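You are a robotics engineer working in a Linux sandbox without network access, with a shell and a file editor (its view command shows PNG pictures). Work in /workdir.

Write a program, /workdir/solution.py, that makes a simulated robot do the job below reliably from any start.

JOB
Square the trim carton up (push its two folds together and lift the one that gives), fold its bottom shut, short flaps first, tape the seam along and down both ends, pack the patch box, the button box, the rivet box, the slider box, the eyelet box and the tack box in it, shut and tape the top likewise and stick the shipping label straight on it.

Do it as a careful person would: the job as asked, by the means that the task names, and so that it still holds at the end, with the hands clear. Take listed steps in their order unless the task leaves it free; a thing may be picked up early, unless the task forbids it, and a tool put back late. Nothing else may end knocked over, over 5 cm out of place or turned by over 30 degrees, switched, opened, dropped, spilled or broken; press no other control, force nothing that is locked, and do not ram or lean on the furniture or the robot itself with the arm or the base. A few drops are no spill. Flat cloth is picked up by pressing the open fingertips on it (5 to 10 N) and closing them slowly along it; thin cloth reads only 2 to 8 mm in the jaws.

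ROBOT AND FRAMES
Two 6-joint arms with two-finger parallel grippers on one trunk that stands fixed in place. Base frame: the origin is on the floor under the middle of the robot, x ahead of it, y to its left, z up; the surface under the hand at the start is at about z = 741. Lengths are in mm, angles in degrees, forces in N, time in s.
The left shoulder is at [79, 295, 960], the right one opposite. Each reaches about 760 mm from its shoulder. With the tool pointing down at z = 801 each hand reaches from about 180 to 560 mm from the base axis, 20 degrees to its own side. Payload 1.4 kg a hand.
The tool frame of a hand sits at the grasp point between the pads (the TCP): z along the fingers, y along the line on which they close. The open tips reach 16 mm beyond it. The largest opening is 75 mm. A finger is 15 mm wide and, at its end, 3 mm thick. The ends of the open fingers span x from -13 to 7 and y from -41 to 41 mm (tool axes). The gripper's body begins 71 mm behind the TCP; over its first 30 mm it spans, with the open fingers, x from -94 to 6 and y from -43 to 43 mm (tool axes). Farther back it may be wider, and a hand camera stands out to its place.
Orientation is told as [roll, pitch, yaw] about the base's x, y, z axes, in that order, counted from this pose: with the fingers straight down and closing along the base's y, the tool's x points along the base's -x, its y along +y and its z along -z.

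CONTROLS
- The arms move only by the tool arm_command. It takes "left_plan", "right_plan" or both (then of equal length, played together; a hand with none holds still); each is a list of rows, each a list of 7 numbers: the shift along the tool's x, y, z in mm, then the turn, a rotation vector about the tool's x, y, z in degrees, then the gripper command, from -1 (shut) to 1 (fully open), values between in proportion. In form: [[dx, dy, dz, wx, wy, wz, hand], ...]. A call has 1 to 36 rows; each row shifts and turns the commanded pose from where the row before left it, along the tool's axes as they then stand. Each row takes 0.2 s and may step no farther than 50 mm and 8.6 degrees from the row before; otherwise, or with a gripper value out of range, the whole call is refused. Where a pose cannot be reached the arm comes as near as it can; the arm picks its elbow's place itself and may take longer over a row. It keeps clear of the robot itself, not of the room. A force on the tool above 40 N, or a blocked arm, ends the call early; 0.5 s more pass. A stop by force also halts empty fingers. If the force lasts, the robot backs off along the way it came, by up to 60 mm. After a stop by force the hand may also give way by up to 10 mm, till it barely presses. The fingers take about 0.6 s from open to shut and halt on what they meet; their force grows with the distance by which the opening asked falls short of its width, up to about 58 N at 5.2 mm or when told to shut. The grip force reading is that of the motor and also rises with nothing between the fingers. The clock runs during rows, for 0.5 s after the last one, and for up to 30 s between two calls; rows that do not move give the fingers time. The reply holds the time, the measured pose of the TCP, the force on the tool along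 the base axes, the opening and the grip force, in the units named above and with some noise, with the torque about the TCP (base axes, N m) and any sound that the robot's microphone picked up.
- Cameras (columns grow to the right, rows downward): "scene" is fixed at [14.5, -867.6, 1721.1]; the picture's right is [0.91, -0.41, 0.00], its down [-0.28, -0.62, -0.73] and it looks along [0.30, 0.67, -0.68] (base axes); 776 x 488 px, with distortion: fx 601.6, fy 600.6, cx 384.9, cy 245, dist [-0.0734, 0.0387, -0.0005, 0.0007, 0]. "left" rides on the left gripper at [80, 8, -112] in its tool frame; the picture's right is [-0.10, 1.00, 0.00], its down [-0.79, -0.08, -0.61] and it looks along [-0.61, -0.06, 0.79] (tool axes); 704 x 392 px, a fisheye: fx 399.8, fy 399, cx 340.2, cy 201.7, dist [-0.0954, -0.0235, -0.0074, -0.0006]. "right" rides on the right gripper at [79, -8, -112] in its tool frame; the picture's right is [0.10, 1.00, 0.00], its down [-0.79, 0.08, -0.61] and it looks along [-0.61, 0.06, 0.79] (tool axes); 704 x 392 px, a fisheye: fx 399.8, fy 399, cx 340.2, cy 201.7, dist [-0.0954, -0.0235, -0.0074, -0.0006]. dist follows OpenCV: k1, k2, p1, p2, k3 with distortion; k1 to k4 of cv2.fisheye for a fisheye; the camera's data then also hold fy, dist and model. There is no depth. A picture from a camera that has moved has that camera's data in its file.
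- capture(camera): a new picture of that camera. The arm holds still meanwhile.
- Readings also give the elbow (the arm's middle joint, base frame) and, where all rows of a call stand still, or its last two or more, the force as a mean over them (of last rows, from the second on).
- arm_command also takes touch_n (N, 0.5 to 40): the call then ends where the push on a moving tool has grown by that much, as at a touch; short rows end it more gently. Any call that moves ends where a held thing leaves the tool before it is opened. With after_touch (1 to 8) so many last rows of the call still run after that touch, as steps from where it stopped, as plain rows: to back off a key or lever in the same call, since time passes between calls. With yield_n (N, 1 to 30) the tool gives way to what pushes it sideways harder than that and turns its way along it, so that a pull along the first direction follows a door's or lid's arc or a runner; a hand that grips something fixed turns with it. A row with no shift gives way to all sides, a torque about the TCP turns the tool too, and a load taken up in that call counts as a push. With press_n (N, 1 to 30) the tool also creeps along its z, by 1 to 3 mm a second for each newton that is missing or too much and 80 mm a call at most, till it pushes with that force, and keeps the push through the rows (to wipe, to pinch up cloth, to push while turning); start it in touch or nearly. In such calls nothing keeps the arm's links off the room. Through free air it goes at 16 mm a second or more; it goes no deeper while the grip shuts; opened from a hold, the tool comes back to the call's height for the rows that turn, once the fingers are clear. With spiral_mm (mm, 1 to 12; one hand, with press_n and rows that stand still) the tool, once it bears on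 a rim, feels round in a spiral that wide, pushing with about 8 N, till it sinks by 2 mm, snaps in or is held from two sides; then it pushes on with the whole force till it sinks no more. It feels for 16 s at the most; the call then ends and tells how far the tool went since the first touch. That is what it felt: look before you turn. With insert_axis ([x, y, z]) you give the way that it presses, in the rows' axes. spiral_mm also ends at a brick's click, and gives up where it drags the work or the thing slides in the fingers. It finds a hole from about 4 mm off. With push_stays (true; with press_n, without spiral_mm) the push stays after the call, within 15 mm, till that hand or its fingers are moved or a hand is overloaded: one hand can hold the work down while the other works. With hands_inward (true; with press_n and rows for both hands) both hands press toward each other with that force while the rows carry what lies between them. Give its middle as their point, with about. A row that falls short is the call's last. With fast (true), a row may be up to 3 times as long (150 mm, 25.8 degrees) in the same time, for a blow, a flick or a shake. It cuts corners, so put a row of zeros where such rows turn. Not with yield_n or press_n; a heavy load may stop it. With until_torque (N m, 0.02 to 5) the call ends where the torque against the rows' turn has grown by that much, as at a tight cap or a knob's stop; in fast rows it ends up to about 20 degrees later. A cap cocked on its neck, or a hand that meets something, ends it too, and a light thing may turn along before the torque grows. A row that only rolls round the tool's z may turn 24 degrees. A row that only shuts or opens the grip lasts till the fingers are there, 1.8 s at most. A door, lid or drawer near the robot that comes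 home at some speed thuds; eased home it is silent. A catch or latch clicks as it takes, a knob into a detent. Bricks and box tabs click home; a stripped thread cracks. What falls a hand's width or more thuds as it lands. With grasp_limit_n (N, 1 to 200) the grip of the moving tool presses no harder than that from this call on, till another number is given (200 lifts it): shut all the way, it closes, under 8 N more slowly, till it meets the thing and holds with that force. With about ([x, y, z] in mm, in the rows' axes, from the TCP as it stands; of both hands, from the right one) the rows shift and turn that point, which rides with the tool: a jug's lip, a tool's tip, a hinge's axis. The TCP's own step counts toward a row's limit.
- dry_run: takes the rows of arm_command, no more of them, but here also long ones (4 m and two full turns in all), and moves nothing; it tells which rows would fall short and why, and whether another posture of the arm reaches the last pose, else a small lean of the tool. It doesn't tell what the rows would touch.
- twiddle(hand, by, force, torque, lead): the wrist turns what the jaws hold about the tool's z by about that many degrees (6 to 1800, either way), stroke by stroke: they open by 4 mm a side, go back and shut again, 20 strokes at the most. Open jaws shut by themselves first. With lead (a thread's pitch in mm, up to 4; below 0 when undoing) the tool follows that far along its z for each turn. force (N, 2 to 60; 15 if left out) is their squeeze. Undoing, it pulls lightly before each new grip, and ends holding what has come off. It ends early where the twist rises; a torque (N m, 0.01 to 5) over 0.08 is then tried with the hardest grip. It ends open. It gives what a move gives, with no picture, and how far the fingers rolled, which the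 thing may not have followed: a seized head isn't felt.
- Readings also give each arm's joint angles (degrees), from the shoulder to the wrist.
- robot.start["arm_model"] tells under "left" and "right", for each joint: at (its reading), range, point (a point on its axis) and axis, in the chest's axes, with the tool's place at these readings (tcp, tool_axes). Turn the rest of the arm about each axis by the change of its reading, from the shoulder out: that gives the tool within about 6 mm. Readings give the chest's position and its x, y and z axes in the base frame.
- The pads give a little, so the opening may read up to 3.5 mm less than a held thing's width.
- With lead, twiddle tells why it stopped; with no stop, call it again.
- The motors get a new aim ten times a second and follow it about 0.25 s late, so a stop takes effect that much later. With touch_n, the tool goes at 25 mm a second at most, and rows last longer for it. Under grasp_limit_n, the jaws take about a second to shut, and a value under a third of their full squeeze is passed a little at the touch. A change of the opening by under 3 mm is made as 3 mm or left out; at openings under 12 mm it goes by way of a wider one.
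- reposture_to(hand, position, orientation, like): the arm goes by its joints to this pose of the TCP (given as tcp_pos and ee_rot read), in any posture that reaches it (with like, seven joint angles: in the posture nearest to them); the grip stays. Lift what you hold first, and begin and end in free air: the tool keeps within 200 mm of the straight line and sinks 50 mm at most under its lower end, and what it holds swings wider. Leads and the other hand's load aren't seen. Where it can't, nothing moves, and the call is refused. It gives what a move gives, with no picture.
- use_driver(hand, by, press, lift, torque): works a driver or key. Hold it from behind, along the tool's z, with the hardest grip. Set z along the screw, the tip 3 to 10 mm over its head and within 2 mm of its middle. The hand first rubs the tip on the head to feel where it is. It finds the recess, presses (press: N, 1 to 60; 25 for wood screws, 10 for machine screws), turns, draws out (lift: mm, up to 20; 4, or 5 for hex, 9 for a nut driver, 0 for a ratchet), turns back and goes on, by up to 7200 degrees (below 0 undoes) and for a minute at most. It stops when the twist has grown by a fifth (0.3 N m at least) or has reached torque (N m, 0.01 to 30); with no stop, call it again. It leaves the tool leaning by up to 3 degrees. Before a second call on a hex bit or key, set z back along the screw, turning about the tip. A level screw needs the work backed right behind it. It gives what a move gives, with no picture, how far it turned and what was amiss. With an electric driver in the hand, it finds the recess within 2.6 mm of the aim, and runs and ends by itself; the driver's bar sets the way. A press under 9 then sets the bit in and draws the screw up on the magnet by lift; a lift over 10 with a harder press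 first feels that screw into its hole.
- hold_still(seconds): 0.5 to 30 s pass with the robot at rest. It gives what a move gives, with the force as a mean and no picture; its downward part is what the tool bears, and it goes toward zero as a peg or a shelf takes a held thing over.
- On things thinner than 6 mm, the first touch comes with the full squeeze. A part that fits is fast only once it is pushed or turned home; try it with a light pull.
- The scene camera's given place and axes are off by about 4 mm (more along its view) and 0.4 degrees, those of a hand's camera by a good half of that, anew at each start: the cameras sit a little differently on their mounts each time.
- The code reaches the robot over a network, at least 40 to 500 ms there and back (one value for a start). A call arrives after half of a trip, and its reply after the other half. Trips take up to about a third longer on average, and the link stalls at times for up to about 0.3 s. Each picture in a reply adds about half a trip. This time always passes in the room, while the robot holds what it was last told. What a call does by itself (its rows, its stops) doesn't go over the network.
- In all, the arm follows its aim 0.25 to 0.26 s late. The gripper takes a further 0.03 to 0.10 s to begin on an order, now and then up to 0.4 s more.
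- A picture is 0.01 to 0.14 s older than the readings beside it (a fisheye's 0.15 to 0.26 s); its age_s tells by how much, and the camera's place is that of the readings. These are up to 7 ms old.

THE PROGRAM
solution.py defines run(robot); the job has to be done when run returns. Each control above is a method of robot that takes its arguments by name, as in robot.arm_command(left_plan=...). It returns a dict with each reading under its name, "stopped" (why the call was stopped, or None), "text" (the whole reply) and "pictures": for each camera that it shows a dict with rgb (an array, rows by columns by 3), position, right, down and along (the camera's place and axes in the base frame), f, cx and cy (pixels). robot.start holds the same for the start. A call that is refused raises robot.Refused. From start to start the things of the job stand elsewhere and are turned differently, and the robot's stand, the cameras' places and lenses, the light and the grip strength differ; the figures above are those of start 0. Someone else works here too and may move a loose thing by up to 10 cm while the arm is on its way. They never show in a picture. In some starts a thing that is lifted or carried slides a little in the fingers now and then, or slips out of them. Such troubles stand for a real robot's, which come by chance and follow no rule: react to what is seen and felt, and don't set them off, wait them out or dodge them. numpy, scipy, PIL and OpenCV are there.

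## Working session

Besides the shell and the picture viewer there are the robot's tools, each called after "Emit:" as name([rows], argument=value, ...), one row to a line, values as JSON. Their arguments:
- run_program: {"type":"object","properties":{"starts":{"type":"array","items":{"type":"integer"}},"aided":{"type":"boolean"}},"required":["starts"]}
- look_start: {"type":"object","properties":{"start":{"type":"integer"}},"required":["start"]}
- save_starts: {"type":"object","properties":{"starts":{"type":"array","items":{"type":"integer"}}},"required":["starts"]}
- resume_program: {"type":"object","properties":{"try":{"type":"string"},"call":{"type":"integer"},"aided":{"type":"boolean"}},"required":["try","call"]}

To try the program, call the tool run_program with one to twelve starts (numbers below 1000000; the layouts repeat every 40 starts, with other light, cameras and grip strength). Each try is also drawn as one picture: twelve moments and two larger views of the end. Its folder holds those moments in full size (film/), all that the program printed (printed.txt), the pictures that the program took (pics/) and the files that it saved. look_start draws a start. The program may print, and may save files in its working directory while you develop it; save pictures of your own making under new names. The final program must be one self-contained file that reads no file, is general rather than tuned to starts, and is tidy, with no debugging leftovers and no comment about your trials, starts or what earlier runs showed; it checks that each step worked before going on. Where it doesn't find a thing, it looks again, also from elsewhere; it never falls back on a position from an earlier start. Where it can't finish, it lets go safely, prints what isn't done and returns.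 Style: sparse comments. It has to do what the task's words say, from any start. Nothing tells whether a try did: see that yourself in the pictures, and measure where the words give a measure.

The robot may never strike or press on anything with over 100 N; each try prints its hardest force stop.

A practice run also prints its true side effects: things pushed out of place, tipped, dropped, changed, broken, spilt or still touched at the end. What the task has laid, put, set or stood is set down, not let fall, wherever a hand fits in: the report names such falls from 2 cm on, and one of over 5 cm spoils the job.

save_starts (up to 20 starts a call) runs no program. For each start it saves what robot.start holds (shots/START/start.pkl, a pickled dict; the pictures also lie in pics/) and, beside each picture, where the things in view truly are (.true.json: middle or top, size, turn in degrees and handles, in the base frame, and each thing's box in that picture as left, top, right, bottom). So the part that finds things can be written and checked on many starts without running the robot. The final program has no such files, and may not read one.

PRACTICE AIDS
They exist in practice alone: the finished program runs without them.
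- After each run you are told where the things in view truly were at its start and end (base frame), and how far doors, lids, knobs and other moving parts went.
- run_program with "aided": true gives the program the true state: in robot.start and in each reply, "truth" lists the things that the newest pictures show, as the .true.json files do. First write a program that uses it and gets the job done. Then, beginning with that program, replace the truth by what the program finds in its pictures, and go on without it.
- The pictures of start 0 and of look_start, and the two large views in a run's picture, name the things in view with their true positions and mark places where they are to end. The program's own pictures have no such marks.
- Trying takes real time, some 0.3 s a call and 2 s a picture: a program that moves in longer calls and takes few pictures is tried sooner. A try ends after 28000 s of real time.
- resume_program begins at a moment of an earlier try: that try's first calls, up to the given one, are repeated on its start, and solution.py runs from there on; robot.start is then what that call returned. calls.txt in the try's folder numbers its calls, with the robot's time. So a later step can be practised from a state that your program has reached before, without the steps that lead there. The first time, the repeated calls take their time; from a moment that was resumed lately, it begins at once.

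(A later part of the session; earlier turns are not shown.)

```bash
cd /workdir && cat src/f_job.py src/z_run.py
```

```text
# ---------------------------------------------------------------- the job

# Joint angles, left and right, that show the table from many sides and tell the arms' errors apart.
LOOKS = (((2, -1, 94, 75, 90, 2), (46, 2, 116, 31, 116, 22)), ((6, 29, 59, 77, 79, -35), (39, 29, 78, 53, 109, 11)),
         ((5, 40, 67, 75, 84, -85), (48, 1, 121, 12, 109, -11)), ((-14, 17, 134, -49, 57, -55), (6, 14, 129, 17, 25, 79)),
         ((-15, 16, 112, 63, 37, -49), (8, 35, 83, 46, 52, -64)), ((46, 32, 86, 61, 132, 66), (-16, 29, 123, -42, 33, 80)),
         ((33, 2, 128, 11, 111, 47), (-15, 14, 119, 6, 56, -57)), ((45, 13, 104, 2, 133, -23), (1, 12, 85, 64, 103, 31)),
         ((41, 11, 109, 46, 127, -95), (-34, 8, 84, 75, 89, -3)), ((34, -11, 96, 71, 83, -16), (34, -11, 96, 71, 83, -16)))
SEARCH = ((5, -4, 95, 78, 90, 0), (-25, -4, 95, 78, 90, 0), (34, -11, 96, 71, 83, -16), (5, 25, 65, 80, 90, 0))
WATCH, ASIDE = V(*LOOKS[-1][0]), V(-25, -5, 92, 70, 90, 0)

# Angle, radius, lean, jaw gap, torque and slope of the push, as the fingertips follow a flap.
SHORT_FOLD = ((0, 68, 60, 75, 60, 75), (15, 68, 58, 75, 220, 60), (30, 68, 52, 75, 300, 45), (45, 66, 45, 75, 340, 33),
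              (60, 64, 38, 75, 360, 20), (75, 62, 33, 75, 380, 10), (90, 61, 30, 75, 400, 0), (105, 60, 28, 73, 420, 0),
              (120, 60, 26, 62, 440, 0), (135, 60, 24, 50, 400, 0), (146, 60, 22, 40, 350, 0))
LONG_FOLD = tuple((angle, 70, 50 - angle * 2 / 9, 0, 0, 45) for angle in np.arange(0, 91, 7.5))

# Across the seam and height of each box's inner lower edge, and its roll while it is set down.
# Two stacks in the middle leave the short flaps room to be bent in.
SLOTS = dict(zip(BOXES, ((-12, 0, 14), (7, 0, 4), (-15, 36, 8), (9, 34, 4), (-16, 66, 5), (10, 64, 4))))


def in_work_area(spot):
    return spot[1] < np.interp(spot[0], (520, 660), (300, 190))


class Job:
    def __init__(self, robot):
        self.arms = Arms(robot)
        self.carton = self.gun = self.gun_home = self.gun_held = self.label = self.table = None
        self.boxes, self.aside = {}, 0.0

    # ------------------------------------------------------------ looking

    def survey(self):
        arms = self.arms
        arms.room["unknown"] = [block((500, 0, 760), (350, 700, 75)), block((760, 0, 860), (140, 400, 140))]
        views = []
        for left, right in LOOKS:
            arms.travel(left=V(*left), right=V(*right), grip=OPEN, still=2, margin=20)
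            views += [arms.picture(s) for s in SIDES]
        arms.correct(fit_errors(arms.nominal, views))
        for view in views:
            view.p, view.R = camera_pose(arms.nominal[view.side], view, arms.error[view.side])
        self.table = Table(views)
        self.expect(find_flat_carton(views))
        self.label, self.gun = find_label(views), find_gun(views)
        self.boxes = {name: find_box(views, name) for name in BOXES}
        self.aside = float(np.clip(0.35 * (self.label[0][1] + 400), -10, 45))
        del arms.room["unknown"]
        arms.room.update(feeder=[feeder_block(self.label)], gun=gun_blocks(*self.gun), leaflet=self.table.leaflet)
        self.mind_boxes()

    def expect(self, carton):
        self.carton = carton
        self.arms.room["carton"] = carton.panels()

    def watch(self, sides=SIDES):
        """Looks at the carton from above and takes over where and how it stands."""
        self.arms.travel(grip=OPEN, still=2, **{s: WATCH for s in sides})
        self.expect(fit_carton([self.arms.picture(s) for s in sides], self.carton))
        return self.carton

    def park(self, s):
        if np.abs(self.arms.aim(s) - PARK).max() > 5:
            self.arms.travel(**{s: PARK})

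    def mind_boxes(self, but=None):
        self.arms.room["boxes"] = [box for name, box in self.boxes.items() if name != but]

    # ------------------------------------------------------------ squaring and moving the carton

    def squaring_room(self, carton):
        outline = np.array([carton.centre + carton.seam * u + carton.end * v for u in range(-208, 209, 52) for v in (-135, 0, 135)])
        with self.arms.supposing(OPEN, "carton", "table"):
            near = [b for name in ("feeder", "gun", "leaflet", "boxes") for b in self.arms.room[name]]
            return min(distance(outline, near), *(self.arms.ease(s, Squaring(carton).key_poses(s)) for s in SIDES))

    def centre_flat_carton(self):
        """Drags the flat carton under two fingertips to where both hands get at its folds."""
        arms, carton = self.arms, self.carton
        places = [(x, y) for x in range(400, 309, -15) for y in range(-140, -49, 15) if self.table.holds(V((x - 70, y)))]
        goal = max((carton.rested(place, lying(yaw)) for place in places for yaw in (0, 5, -5)),
                   key=lambda c: min(self.squaring_room(c), 22) - abs(c.yaw) / 2 - abs(c.centre[0] - 400) / 20 - abs(c.centre[1] + 100) / 30)
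        note("flat carton from %s %.0f to %s %.0f room %.0f" % (carton.centre, carton.yaw, goal.centre, goal.yaw, self.squaring_room(goal)))
        if self.squaring_room(carton) > min(14, self.squaring_room(goal) - 3):
            return
        lag = {s: np.zeros(3) for s in SIDES}
        with arms.supposing(SHUT, "carton", "table"):
            how = {s: max(itertools.product((0, 35), (0, -12, -24)), key=lambda how, s=s: how[1] / 20 + min(
                15, arms.ease(s, [Squaring(at).on_top(s, *how, h)[0] for at in (carton, goal) for h in (0, 55)]))) for s in SIDES}

        def pressing(at, force, h=8):
            aims = {s: Squaring(at).on_top(s, *how[s], h) for s in SIDES}
            return {s: arms.bend(s, pose, lag[s] - EZ * force, tip) for s, (pose, tip) in aims.items()}

        arms.travel(grip=SHUT, **pressing(carton, 0, 55))
        del arms.room["carton"]
        arms.go(step=12, **pressing(carton, 8))
        for f in (0.15, 0.35, 0.55, 0.75, 0.9, 1, 1):
            at = carton.rested(carton.centre + (goal.centre - carton.centre) * f, lying(carton.yaw + (goal.yaw - carton.yaw) * f * f))
            arms.go(step=12, **pressing(at, 8))
            lag.update({s: np.clip(0.4 * lag[s] + 0.6 * arms.force(s, TIP), -7, 7) * V(1, 1, 0) for s in SIDES})
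            note("drag %.1f lag %s %s" % (f, *lag.values()), self)
        lag.update({s: np.zeros(3) for s in SIDES})
        arms.go(step=12, **pressing(goal, 0, 55))
        self.expect(goal)
        self.watch()

    def square_up(self):
        """Squeezes the folds till the carton gives, leads the right one up and over, and bends it past square."""
        arms, carton = self.arms, self.carton
        plan = Squaring(carton)

        def finger(s, aim, push=0.0, down=0.0):
            return arms.bend(s, aim[0], plan.right * SIGN[s] * push - EZ * down, aim[1])

        def both(left, right, push, down=(4, 0), step=8):
            arms.go(left=finger("left", left, push, down[0]), right=finger("right", right, push, down[1]), step=step)
            note("both %d" % push, self, plan.pivot, plan.right)
            return norm(arms.point("left", TIP) - arms.point("right", plan.PUSHER))

        flat = carton.shear < 20
        start = plan.right_fold(20, 45) if flat else plan.astride(carton.shear, off=25, up=25)
        arms.travel(left=plan.left_fold(18, 45)[0], right=start[0], grip={"left": SHUT, "right": OPEN}, margin=20)
        del arms.room["carton"]
        both(plan.left_fold(18), plan.right_fold(20) if flat else plan.astride(carton.shear, off=15), 0, (3, 2), 15)
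        if flat:
            both(plan.left_fold(0), plan.right_fold(-3), 3, (5, 1))
            span = both(plan.left_fold(0), plan.right_fold(-6, 55), 8)
            if all(both(plan.left_fold(0), plan.right_fold(-6, 55), push, step=5) > span - 7 for push in range(12, 37, 3)):
                note("did not give")
        for angle in (a for a in (35, 48, 62, 76, 90, 100, 108) if a > carton.shear - 5):
            torque = min(700, 16 * angle)
            push = torque * (LONG + SHORT * cos(angle)) / (2 * LONG * SHORT * sin(angle))
            both(plan.left_fold(0, roll=-52), plan.astride(angle), push, (6, torque / (2 * LONG)))
        arms.go(left=[plan.left_fold(45, 25, -56)[0], plan.left_fold(110, 70, -52)[0]],
                right=finger("right", plan.astride(110, plan.PRESSER), 2, 6), step=20)
        note("alone", self, plan.pivot, plan.right)
        arms.go(right=[finger("right", plan.astride(angle, plan.PRESSER), 2.5, 10) for angle in (112, 123, 135)], step=8)
        note("over", self, plan.pivot, plan.right)
        arms.go(right=arms.cmd["right"], rows=12)
        arms.go(right=[finger("right", plan.astride(angle, plan.PRESSER, off, up), 0, down)
                       for angle, off, up, down in ((122, 0, 0, 3), (105, 5, 4, 0), (90, 15, 15, 0), (80, 25, 65, 0))], step=12)
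        self.expect(Carton(carton.centre, carton.R, 85).rested(plan.pivot - plan.right * LONG, carton.R))
        self.watch()

    def clamp(self, axis, place, R):
        """The least room that a carry leaves with the best grips of both hands, and that carry."""
        clamp = Clamp(self.carton, axis, place, R)
        with self.arms.supposing(SHUT, "carton"):
            rooms, clamp.how = zip(*(self.arms.easiest(s, clamp.options(s), 18 if self.carton.R[2, 1] < -0.5 and self.carton.flaps.max() < 45 else 99) for s in SIDES))
        note("clamp %s %s" % (np.round(rooms), clamp.how))
        return min(rooms), clamp

    def carry(self, clamp):
        arms = self.arms

        def poses(stages):
            hands = {s: [(clamp.hand(s, carton, *how, off), force) for carton, off, force in stages] for s, how in zip(SIDES, clamp.how)}
            return {s: [arms.bend(s, pose, (EZ * 0.055 - out) * force, tip) for (pose, out, tip), force in hands[s]] for s in SIDES}

        arms.travel(grip=SHUT, **{s: way[0] for s, way in poses([(clamp.start, 35, 0)]).items()})
        del arms.room["carton"]
        arms.go(step=10, **poses([(clamp.start, 0, 0), (clamp.start, 0, 10)]))
        for way in (clamp.way[:5], clamp.way[5:]):
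            arms.go(step=14, **poses([(carton, 0, 10) for carton in way]))
            note("carry", self, clamp=clamp)
        arms.go(step=12, **poses([(clamp.way[-1], 0, 0), (clamp.way[-1], 35, 0)]))
        self.expect(self.carton.rested(clamp.way[-1].centre, clamp.way[-1].R))
        self.watch()

    def bring(self, place, R):
        """Carries the carton to a place between both hands."""
        room, clamp = self.clamp(0, place, R)
        if room < -4:
            raise Failed("the hands cannot carry the carton from where it is")
        self.carry(clamp)

    def tip_over(self, place):
        """A quarter turn away from the robot."""
        self.bring(place, np.round(turn(EY, 90) @ self.carton.R))

    def stand_on_its_top(self):
        self.bring((430, -15), lying(0))
        self.tip_over((380, -10))

    def turn_over(self):
        if self.carton.yaw > 47:
            self.carry(self.clamp(1, (420, -25), upright(40))[1])
        self.bring((435, 0), upright(0))
        self.tip_over((415, 0))
        self.tip_over((380, 15))
        self.expect(self.carton.other_end())

    def slide(self, place, yaw):
        """Slides the open carton by a long flap."""
        arms, carton = self.arms, self.carton
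        way = [carton.rested(carton.centre[:2] * (1 - f) + place * f, upright(carton.yaw * (1 - f) + yaw * f)) for f in np.linspace(0, 1, 9)]
        arms.travel(left=back(nip(carton), 75), right=ASIDE, grip=opening(45))
        arms.go(left=nip(carton), step=20)
        arms.jaws("left", SHUT, grasp_limit_n=200)
        del arms.room["carton"]
        arms.go(left=[nip(c) for c in way[1:]], step=15)
        arms.reach("left", nip(way[-1]), 2, tolerance=4)
        arms.jaws("left", opening(45))
        arms.go(left=back(arms.cmd["left"], 80))
        self.expect(way[-1])
        self.watch()

    # ------------------------------------------------------------ folding

    def fold(self, flaps, tilts, plan, away):
        """Each hand folds one flap, pushing as much harder as the flap lags."""
        arms, carton = self.arms, self.carton
        flaps, tilts, extra = dict(zip(SIDES, flaps)), dict(zip(SIDES, tilts)), dict.fromkeys(SIDES, 0.5)
        arms.travel(grip=opening(plan[0][3]), **{s: fingertip_on_flap(carton, flaps[s], *plan[0][:4], tilts[s], 28)[0] for s in SIDES})
        del arms.room["carton"]
        for angle, radius, lean, gap, torque, slope in plan:
            aims, pushes = {}, {}
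            for s in SIDES:
                out = carton.hinge(flaps[s])[1]
                pose, tip = fingertip_on_flap(carton, flaps[s], angle, radius, lean, gap, tilts[s])
                normal = -out * cos(angle - 4) - EZ * sin(angle - 4)
                force = (-out * sin(slope) - EZ * cos(slope)) * torque / (radius * sin(angle + slope)) + normal * extra[s]
                aims[s], pushes[s] = arms.bend(s, pose, force, tip), (tip, normal, force)
            arms.go(step=9, **aims)
            for s, (tip, normal, force) in pushes.items():
                extra[s] = float(np.clip(extra[s] + 0.75 * (arms.force(s, tip) - force) @ normal, 0, 13 - torque / radius))
            note("fold %d extra %.1f %.1f" % (angle, *extra.values()), self)
        arms.go(step=12, **{s: [fingertip_on_flap(carton, flaps[s], *row[:4], tilts[s], row[4])[0] for row in away] for s in SIDES})

    def fold_short_flaps(self):
        if abs(self.carton.yaw) > 18:
            self.slide(V(390, 10), 0)
        self.fold((1, 3), (14, 14), SHORT_FOLD, ((120, 60, 26, 70, 0), (90, 61, 30, 75, 0), (60, 64, 38, 75, 0), (30, 120, 50, 75, 0)))
        self.carton.flaps[[1, 3]] = 92
        self.expect(self.carton)
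        self.watch()

    def fold_long_flaps(self):
        self.slide(V(405, self.aside - 55), 50)
        self.fold((0, 2), (32, 10), LONG_FOLD, ((70, 68, 35, 0, 0), (45, 68, 35, 0, 0), (30, 80, 35, 0, 30)))
        self.carton.flaps[[0, 2]] = 48
        self.expect(self.carton)
        self.watch()


def steps(job):
    return (("look the table over", job.survey), ("make room for the carton", job.make_room),
            ("square the carton up", job.square_up), ("stand it bottom up", job.stand_on_its_top),
            ("get the tape gun ready", job.ready_gun), ("fold the short bottom flaps", job.fold_short_flaps),
            ("fold the long bottom flaps", job.fold_long_flaps), ("tape the bottom", job.tape), ("turn the carton over", job.turn_over),
            ("pack the boxes", job.pack_all), ("fold the short top flaps", job.fold_short_flaps),
            ("fold the long top flaps", job.fold_long_flaps), ("tape the top", job.tape), ("put the tape gun back", job.return_gun))
```

```bash
cd /workdir && cat src/g_tape.py src/h_boxes.py src/c_calib.py
```

```text
    # ------------------------------------------------------------ the tape gun

    def take_gun(self, flip):
        arms = self.arms
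        arms.travel(right=back(gun_grip(self.gun, flip), 90), grip=opening(60), still=2)
        self.gun = fit_gun([arms.picture("right")], self.gun)
        pose = gun_grip(self.gun, flip)
        del arms.room["gun"]
        arms.reach("right", back(pose, 35), 2, 20)
        arms.reach("right", pose, 2)
        arms.jaws("right", SHUT, grasp_limit_n=200)
        self.gun_held = in_hand(pose, *self.gun)
        arms.load["right"] = gun_spheres(self.gun_held)
        arms.weight["right"] = 4.4, self.gun_held[0] + self.gun_held[1] @ V(45, 15, 0)
        arms.go(right=raised(pose, 80), step=15)
        note("gun w %.1f" % arms.width("right"))

    def put_gun(self, gun):
        arms = self.arms
        pose = holding(self.gun_held, *gun)
        arms.travel(right=raised(pose, 70), speed=0.7)
        arms.go(right=raised(pose, 3), step=12)
        arms.weight["right"] = 0.0, np.zeros(3)
        arms.go(right=pose, rows=4)
        arms.jaws("right", opening(60))
        arms.load["right"], self.gun_held = NO_LOAD, None
        arms.go(right=[back(pose, 90)] * 3)
        self.gun = fit_gun([arms.picture("right")], gun)
        arms.room["gun"] = gun_blocks(*self.gun)

    def regrip_spot(self):
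        spots = itertools.product(range(270, 391, 20), range(-680, -419, 20), range(15, 76, 10))
        for x, y, yaw in sorted(spots, key=lambda spot: abs(spot[0] - 330) + abs(spot[1] + 530 - self.aside) / 2 + abs(spot[2] - 45)):
            gun = V(x, y, GUN_HEIGHT) + rz(yaw) @ EX * 35, rz(yaw)
            corners = footprint(gun_blocks(*gun))
            if not self.table.holds(corners) or corners[:, 1].max() > self.aside - 280:
                continue
            with self.arms.supposing(opening(60), "gun", "table"):
                if (min(distance(corners, self.arms.room["feeder"]), distance(footprint(self.arms.room["feeder"]), gun_blocks(*gun))) > 22
                        and min(self.arms.ease("right", approach(gun_grip(gun, flip), 90, 80)) for flip in (1, -1)) > 8):
                    return gun
        raise Failed("there is no room to regrip the tape gun")

    def ready_gun(self):
        """Lays the gun down turned, so that it can be taken in the grip for taping."""
        spot = self.regrip_spot()
        note("regrip at %s %.0f" % (spot[0], heading(spot[1][:, 0])))
        self.take_gun(1)
        self.gun_home = self.gun
        self.put_gun(spot)

    def return_gun(self):
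        self.take_gun(1)
        self.put_gun(self.gun_home)

    def tape(self):
        """Up the far end, along the seam and down the near end, while the left hand holds the flaps down."""
        arms, carton = self.arms, self.carton
        seam, across = carton.seam, carton.across
        rest = self.gun
        self.take_gun(-1)
        roller = self.gun_held[0] + self.gun_held[1] @ ROLLER
        trim = np.zeros(3)

        def astride(along, gap, up=0, aside=0, force=0):
            pose, tip = fingertips_astride(carton, along, gap, up, aside)
            return arms.bend("left", pose, -EZ * force, tip)

        def beside(force, off=0):
            pose, tip = fingertip_on_flap(carton, 0, 90, 34, 35, 0, 30, off)
            return arms.bend("left", pose, -EZ * force, tip)

        def gun(along, up, lean, push=0, lift=0):
            ahead, roll_side = -EZ * cos(lean) - seam * sin(lean), EZ * sin(lean) - seam * cos(lean)
            G = np.column_stack([ahead, roll_side, np.cross(ahead, roll_side)])
            at = carton.top() + seam * along + EZ * up + trim
            return arms.bend("right", holding(self.gun_held, at - G @ ROLLER, G), seam * push + EZ * lift, roller)

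        def roll(*rows, free=(across,)):
            for row in rows:
                arms.go(right=gun(*row), step=8)
                miss = carton.top() + seam * row[0] + EZ * row[1] - arms.point("right", roller)
                trim[:] += 0.6 * sum(axis * (miss @ axis) for axis in free)
                note("roll %s" % (row,), self, roller=roller)

        arms.travel(left=astride(50, 72, 85), grip=opening(72))
        carton.flaps[[0, 2]] = 90
        del arms.room["carton"]
        arms.go(left=[astride(50, gap, up, 0, force) for up, gap, force in ((50, 72, 2), (35, 62, 12), (18, 52, 15), (0, 48, 17))], step=10)
        self.expect(carton)
        arms.travel(right=gun(-140, 35, -3), speed=0.7, still=2)
        note("over the seam", self, roller=roller, cams=("left",))
        arms.go(right=[gun(-175, 25, -3), gun(-175, -45, -3)], step=15)
        roll((-155, -50, -3), free=(across, EZ))
        roll((-138, -50, -3, 2), (-136, -50, -3, 5), free=(across, EZ))
        roll((-136, -30, -3, 5, 1), (-136, -12, -2, 5, 1), (-136, -6, -1, 1.5, 1), (-135, 10, 1, 1, 0), (-122, 13, 3, 1, -2),
             (-110, 12, 4, 1, -7), (-80, 12, 6, 1, -8), (-45, 12, 7, 1, -9), (-10, 12, 8, 1, -9))
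        arms.go(left=[astride(60, 48, 12), astride(50, 0, 20, 52), beside(0, 12), beside(16)], step=12)
        roll((30, 12, 15, 1, -7), (65, 12, 24, 1, -7), (95, 12, 33, 1, -6), (115, 12, 40, 1, -6), (122, 12, 44, 0, -5),
             (128, 9, 45, 0, -3), (133, 0, 46, 0, -2), (134, -6, 46, -2, -2), *((134, up, 46, -6, -2) for up in (-6, -22, -38, -54)))
        arms.go(right=[gun(*row) for row in ((134, -54, 46), (150, -54, 42), (165, -54, 35), (180, -54, 30), (175, -10, 25),
                                             (160, 70, 25), (160, 150, 15))], step=10)
        arms.go(left=beside(0, 60))
        self.put_gun(rest)
        self.watch()

    # ------------------------------------------------------------ the boxes

    def packing_grip(self, box):
        return self.arms.easiest("left", [(how, approach(box_grip(box, *how))) for how in ((1, 1, 0, 0, -10), (1, -1, 0, 0, -10))])

    def look_for(self, name):
        """Lets go, and looks the table over till a box is found."""
        arms = self.arms
        for s in SIDES:
            arms.load[s] = NO_LOAD
            if arms.point(s, TIP)[2] < TABLE + 90:
                arms.go(**{s: back(arms.cmd[s], 50, OPEN)})
        self.mind_boxes(name)
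        self.park("right")
        for joints in SEARCH:
            arms.travel(left=V(*joints), grip=OPEN, still=2)
            box = find_box([arms.picture("left")], name)
            if box:
                self.boxes[name] = box
                return self.mind_boxes()
        raise Failed("the %s is not to be seen" % name)

    def pick(self, s, name, how):
        """Picks a box up; returns its pose in the hand."""
        arms, guess = self.arms, self.boxes[name]
        self.mind_boxes()
        self.park(OTHER[s])
        arms.travel(grip=OPEN, still=2, **{s: back(box_grip(guess, *how), 85)})
        box = self.boxes[name] = fit_box([arms.picture(s)], name, guess)
        if norm(box[0] - guess[0]) > 12 or norm(rotvec(box[1] @ guess[1].T)) > 10:
            raise Lost("the %s has been moved" % name)
        self.mind_boxes(name)
        pose = box_grip(box, *how)
        arms.reach(s, back(pose, 30), 3, 20)
        arms.reach(s, pose)
        arms.jaws(s, SHUT, grasp_limit_n=14)
        width = arms.jaws(s, SHUT)
        if not -5 < width - 2 * box[2][how[0]] < 3 + abs(how[3]) / 3:
            raise Lost("the %s is not in the fingers" % name)
        centre, R = in_hand(arms.pose(s), box[0], box[1])
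        held = centre * V(1, 0, 1), R
        arms.load[s] = np.array([[*held[0] + R @ ((box[2] - 14) * V(i, j, -1)), 16] for i in (1, -1) for j in (1, -1)])
        arms.go(step=20, **{s: raised(arms.cmd[s], 50)})
        note("picked %s %s w %.1f %.1f" % (name, how, width, arms.width(s)))
        return held

    def plan_shift(self, name, keep_free):
        """The hand, grip and goal that move a box to a free spot, best to one from which it can be packed; or None."""
        arms, box = self.arms, self.boxes[name]
        self.mind_boxes(name)
        others = np.array([b[0][:2] for b in arms.room["boxes"]] + [(0, 0)])
        grips = [(axis, flip, lean, twist) for twist in (0, 15, -15, 30, -30) for lean in (0, 15, 25, 35, 42, 50)
                 for axis in (1, 0) for flip in (1, -1) if axis or not twist or BOXES[name][0] < 60]
        grips.sort(key=lambda how: 2 * (how[0] == 0 and BOXES[name][0] > 60) + (how[2] > 45))
        grid = [V(x, y) for x in range(270, 641, 20) for y in range(100, 561, 20)]
        grid = [p for p in grid if self.table.holds(p + V((1, 1), (1, -1), (-1, 1), (-1, -1)) * 38) and norm(p - box[0][:2]) > 30
                and distance([V(*p, TABLE + 15)], arms.room["carton"] + arms.room["leaflet"]) > 50]

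        def merit(spot):
            return min(np.linalg.norm(others - spot, axis=1).min(), 100) - abs(norm(spot - V(60, 300)) - 370) / 6 - abs(spot[1] - 380) / 20

        for s in SIDES:
            spots = sorted((p for p in grid if (not keep_free(p) if s == "left" else norm(p - V(60, -300)) < 660)), key=merit)[:-40:-2]
            for how in grips:
                if arms.ease(s, approach(box_grip(box, *how)), 5) < 6:
                    continue
                for spot in spots:
                    goals = [box_at(name, *spot, yaw) for yaw in range(0, 360, 15)]
                    rooms = [arms.ease(s, approach(box_grip(goal, *how), 70), 7) for goal in goals]
                    ranked = [(min(room, max(self.packing_grip(goal)[0], 7.5)), k) for k, (room, goal) in enumerate(zip(rooms, goals)) if room > 8]
                    if ranked:
                        note("shift %s %s %s from %s to %s room %.0f" % (name, s, how, box[0][:2], spot, max(ranked)[0]))
                        return s, how, goals[max(ranked)[1]]
        return None

    def shift_one(self, names, keep_free):
        """Moves the first of these boxes that can be moved; tells whether there was one."""
        for name in names:
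            with self.arms.supposing(OPEN):
                plan = self.plan_shift(name, keep_free)
            if plan:
                try:
                    self.set_down(plan[0], name, self.pick(plan[0], name, plan[1]), plan[2])
                except Lost as e:
                    note("lost: %s" % e)
                    self.look_for(name)
                return True
        return False

    def neighbours(self, names):
        return [other for other, box in self.boxes.items() if other not in names
                and min(norm(box[0] - self.boxes[name][0]) for name in names) < 150]

    def set_down(self, s, name, held, goal):
        arms = self.arms
        pose = holding(held, *goal[:2])
        arms.travel(**{s: raised(pose, 50)})
        arms.reach(s, raised(pose, -2), step=20)
        arms.jaws(s, OPEN)
        arms.load[s] = NO_LOAD
        arms.go(**{s: [back(arms.cmd[s], 70)] * 3})
        self.boxes[name] = fit_box([arms.picture(s)], name, goal)
        self.mind_boxes()

    def clear_work_area(self, must=True):
        for _ in range(14):
            names = sorted((name for name, box in self.boxes.items() if in_work_area(box[0])), key=lambda name: self.boxes[name][0][0])
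            if not names or not self.shift_one(names + self.neighbours(names) * must, in_work_area):
                break
        self.mind_boxes()

    def make_room(self):
        self.clear_work_area(must=False)
        self.centre_flat_carton()
        self.clear_work_area()

    def pack(self, name):
        arms, carton = self.arms, self.carton
        for _ in range(4):
            self.mind_boxes(name)
            with arms.supposing(OPEN):
                room, how = self.packing_grip(self.boxes[name])
            if room > 6 or not self.shift_one([name] + self.neighbours([name]), lambda spot: spot[1] < 250):
                break
        if room <= 6:
            raise Failed("the %s cannot be reached" % name)
        held = self.pick("left", name, how)
        side, height, roll = SLOTS[name]
        half, out = BOXES[name] / 2, np.sign(side)
        floor = V(*carton.centre[:2], TABLE + 4)

        def over_slot(up):
            tilt, R = turn(carton.seam, roll * out), carton.R
            R = R @ rz(180) if holding(held, floor, R)[1][:, 0] @ carton.seam < 0 else R
            return holding(held, floor + EZ * (height + up) + carton.across * side + tilt @ (carton.across * out * half[1] + EZ * half[2]), tilt @ R)

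        way = [(floor + EZ * z - carton.seam * (10 + 100 * tip) + carton.across * 6,
                axes(-EZ - (carton.seam + carton.across * 0.6) * tip, carton.seam)) for z, tip in ((240, 0.25), (160, 0), (85 + height * 0.9, 0))]
        arms.travel(left=way[0])
        arms.go(left=way[1:], step=25)
        arms.reach("left", over_slot(40), 3, tolerance=2)
        arms.reach("left", over_slot(-1))
        arms.jaws("left", opening(2 * half[1] + 7))
        arms.load["left"] = NO_LOAD
        arms.reach("left", back(over_slot(0), 28))
        arms.go(left=way[:0:-1], step=25)
        note("packed", self, cams=("left",))
        arms.go(left=way[0])
        del self.boxes[name]

    def pack_all(self):
        self.slide(V(392, 35), -15)
        for name in BOXES:
            for _ in range(4):
                try:
                    self.pack(name)
                    break
                except Lost as e:
                    note("lost: %s" % e)
                    self.look_for(name)
        self.watch()


# ---------------------------------------------------------------- self-calibration

# For each arm: joint zeros, shift of its base, shift and turn of its camera; and how far each may be off.
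SPREAD = V(0.4, 0.5, 0.5, 4, 2.5, 4, 2, 2, 2, 2.4, 2.4, 2.4, 0.25, 0.25, 0.25)


def soften(r):
    """Residuals whose squares grow only slowly for outliers."""
    return np.sign(r) * np.sqrt(np.log1p(r * r))


def finger_mask(cam):
    """True where a hand camera sees past its own fingers, open or shut."""
    mask = np.hypot(*(np.mgrid[:cam.h, :cam.w][::-1] - cam.c[:, None, None])) < 0.86 * cam.f[0]
    mask = mask.astype(np.uint8)
    outline = [(90, 392), (90, 300), (225, 135), (275, 135), (275, 310), (415, 310), (415, 125), (470, 125), (615, 295), (615, 392)]
    return cv2.fillPoly(mask, [np.array(outline)], 0)


def keypoints(cam):
    grey = cv2.cvtColor(cam.rgb, cv2.COLOR_RGB2GRAY)
    points, words = cv2.SIFT_create(contrastThreshold=0.025).detectAndCompute(grey, finger_mask(cam))
    if len(points) < 2:
        return np.zeros((2, 3)), np.zeros((2, 128))
    return cam.rays([k.pt for k in points]) @ cam.R, np.sqrt(words / words.sum(1, keepdims=True))


def ray_misses(places, turns, pairs):
    """By how many pixels the two rays of each matched point miss each other."""
    i, j = pairs[:, 0].astype(int), pairs[:, 1].astype(int)
    a, b = np.einsum("nij,nj->ni", turns[i], pairs[:, 2:5]), np.einsum("nij,nj->ni", turns[j], pairs[:, 5:8])
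    base = places[j] - places[i]
    return 400 * (np.cross(a, b) * base).sum(1) / np.sqrt((np.cross(a, base) ** 2 + np.cross(b, base) ** 2).sum(1) + 1e-9)


def fit_errors(kin, views):
    """The arms' hidden errors, from hand pictures of the same still scene."""
    found = [keypoints(view) for view in views]
    pairs = []
    for i, (rays_i, words_i) in enumerate(found):
        for j, (rays_j, words_j) in enumerate(found[:i]):
            apart = np.sqrt(np.maximum(2 - 2 * words_i @ words_j.T, 0))
            best, two = apart.argmin(1), np.partition(apart, 1, axis=1)
            good = np.flatnonzero((two[:, 0] < 0.72 * two[:, 1]) & (apart.argmin(0)[best] == np.arange(len(best))))
            if len(good) >= 6:
                pairs += [(i, j, *rays_i[k], *rays_j[best[k]]) for k in good[::1 + len(good) // 60]]
    if len(pairs) < 300:
        raise Failed("the hand cameras show too little to calibrate the arms")
    pairs = np.array(pairs)
    home = {s: kin[s].ik(V(400, 300 * SIGN[s], 800), R_DOWN, V(0, 40, 110, 30, 90, 0))[0] for s in SIDES}

    def errors(x):
        out = {s: e * SPREAD for s, e in zip(SIDES, x.reshape(2, -1))}
        for s, e in out.items():
            e[6:9] += kin[s].chain(home[s])[0] - kin[s].chain(home[s] + e[:6] + kin[s].sag(home[s]))[0]
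        return out

    def misses(x):
        error = errors(x)
        places, turns = zip(*[camera_pose(kin[view.side], view, error[view.side]) for view in views])
        return ray_misses(np.array(places), np.array(turns), pairs)

    x = np.zeros(2 * len(SPREAD))
    for scale in (16, 5, 2, 0.8):
        x = least_squares(lambda x, scale=scale: np.r_[soften(misses(x) / scale) * 0.4, x], x, max_nfev=10).x
    note("calibration: %d pairs, median miss %.2f px" % (len(pairs), np.median(np.abs(misses(x)))))
    return errors(x)
```

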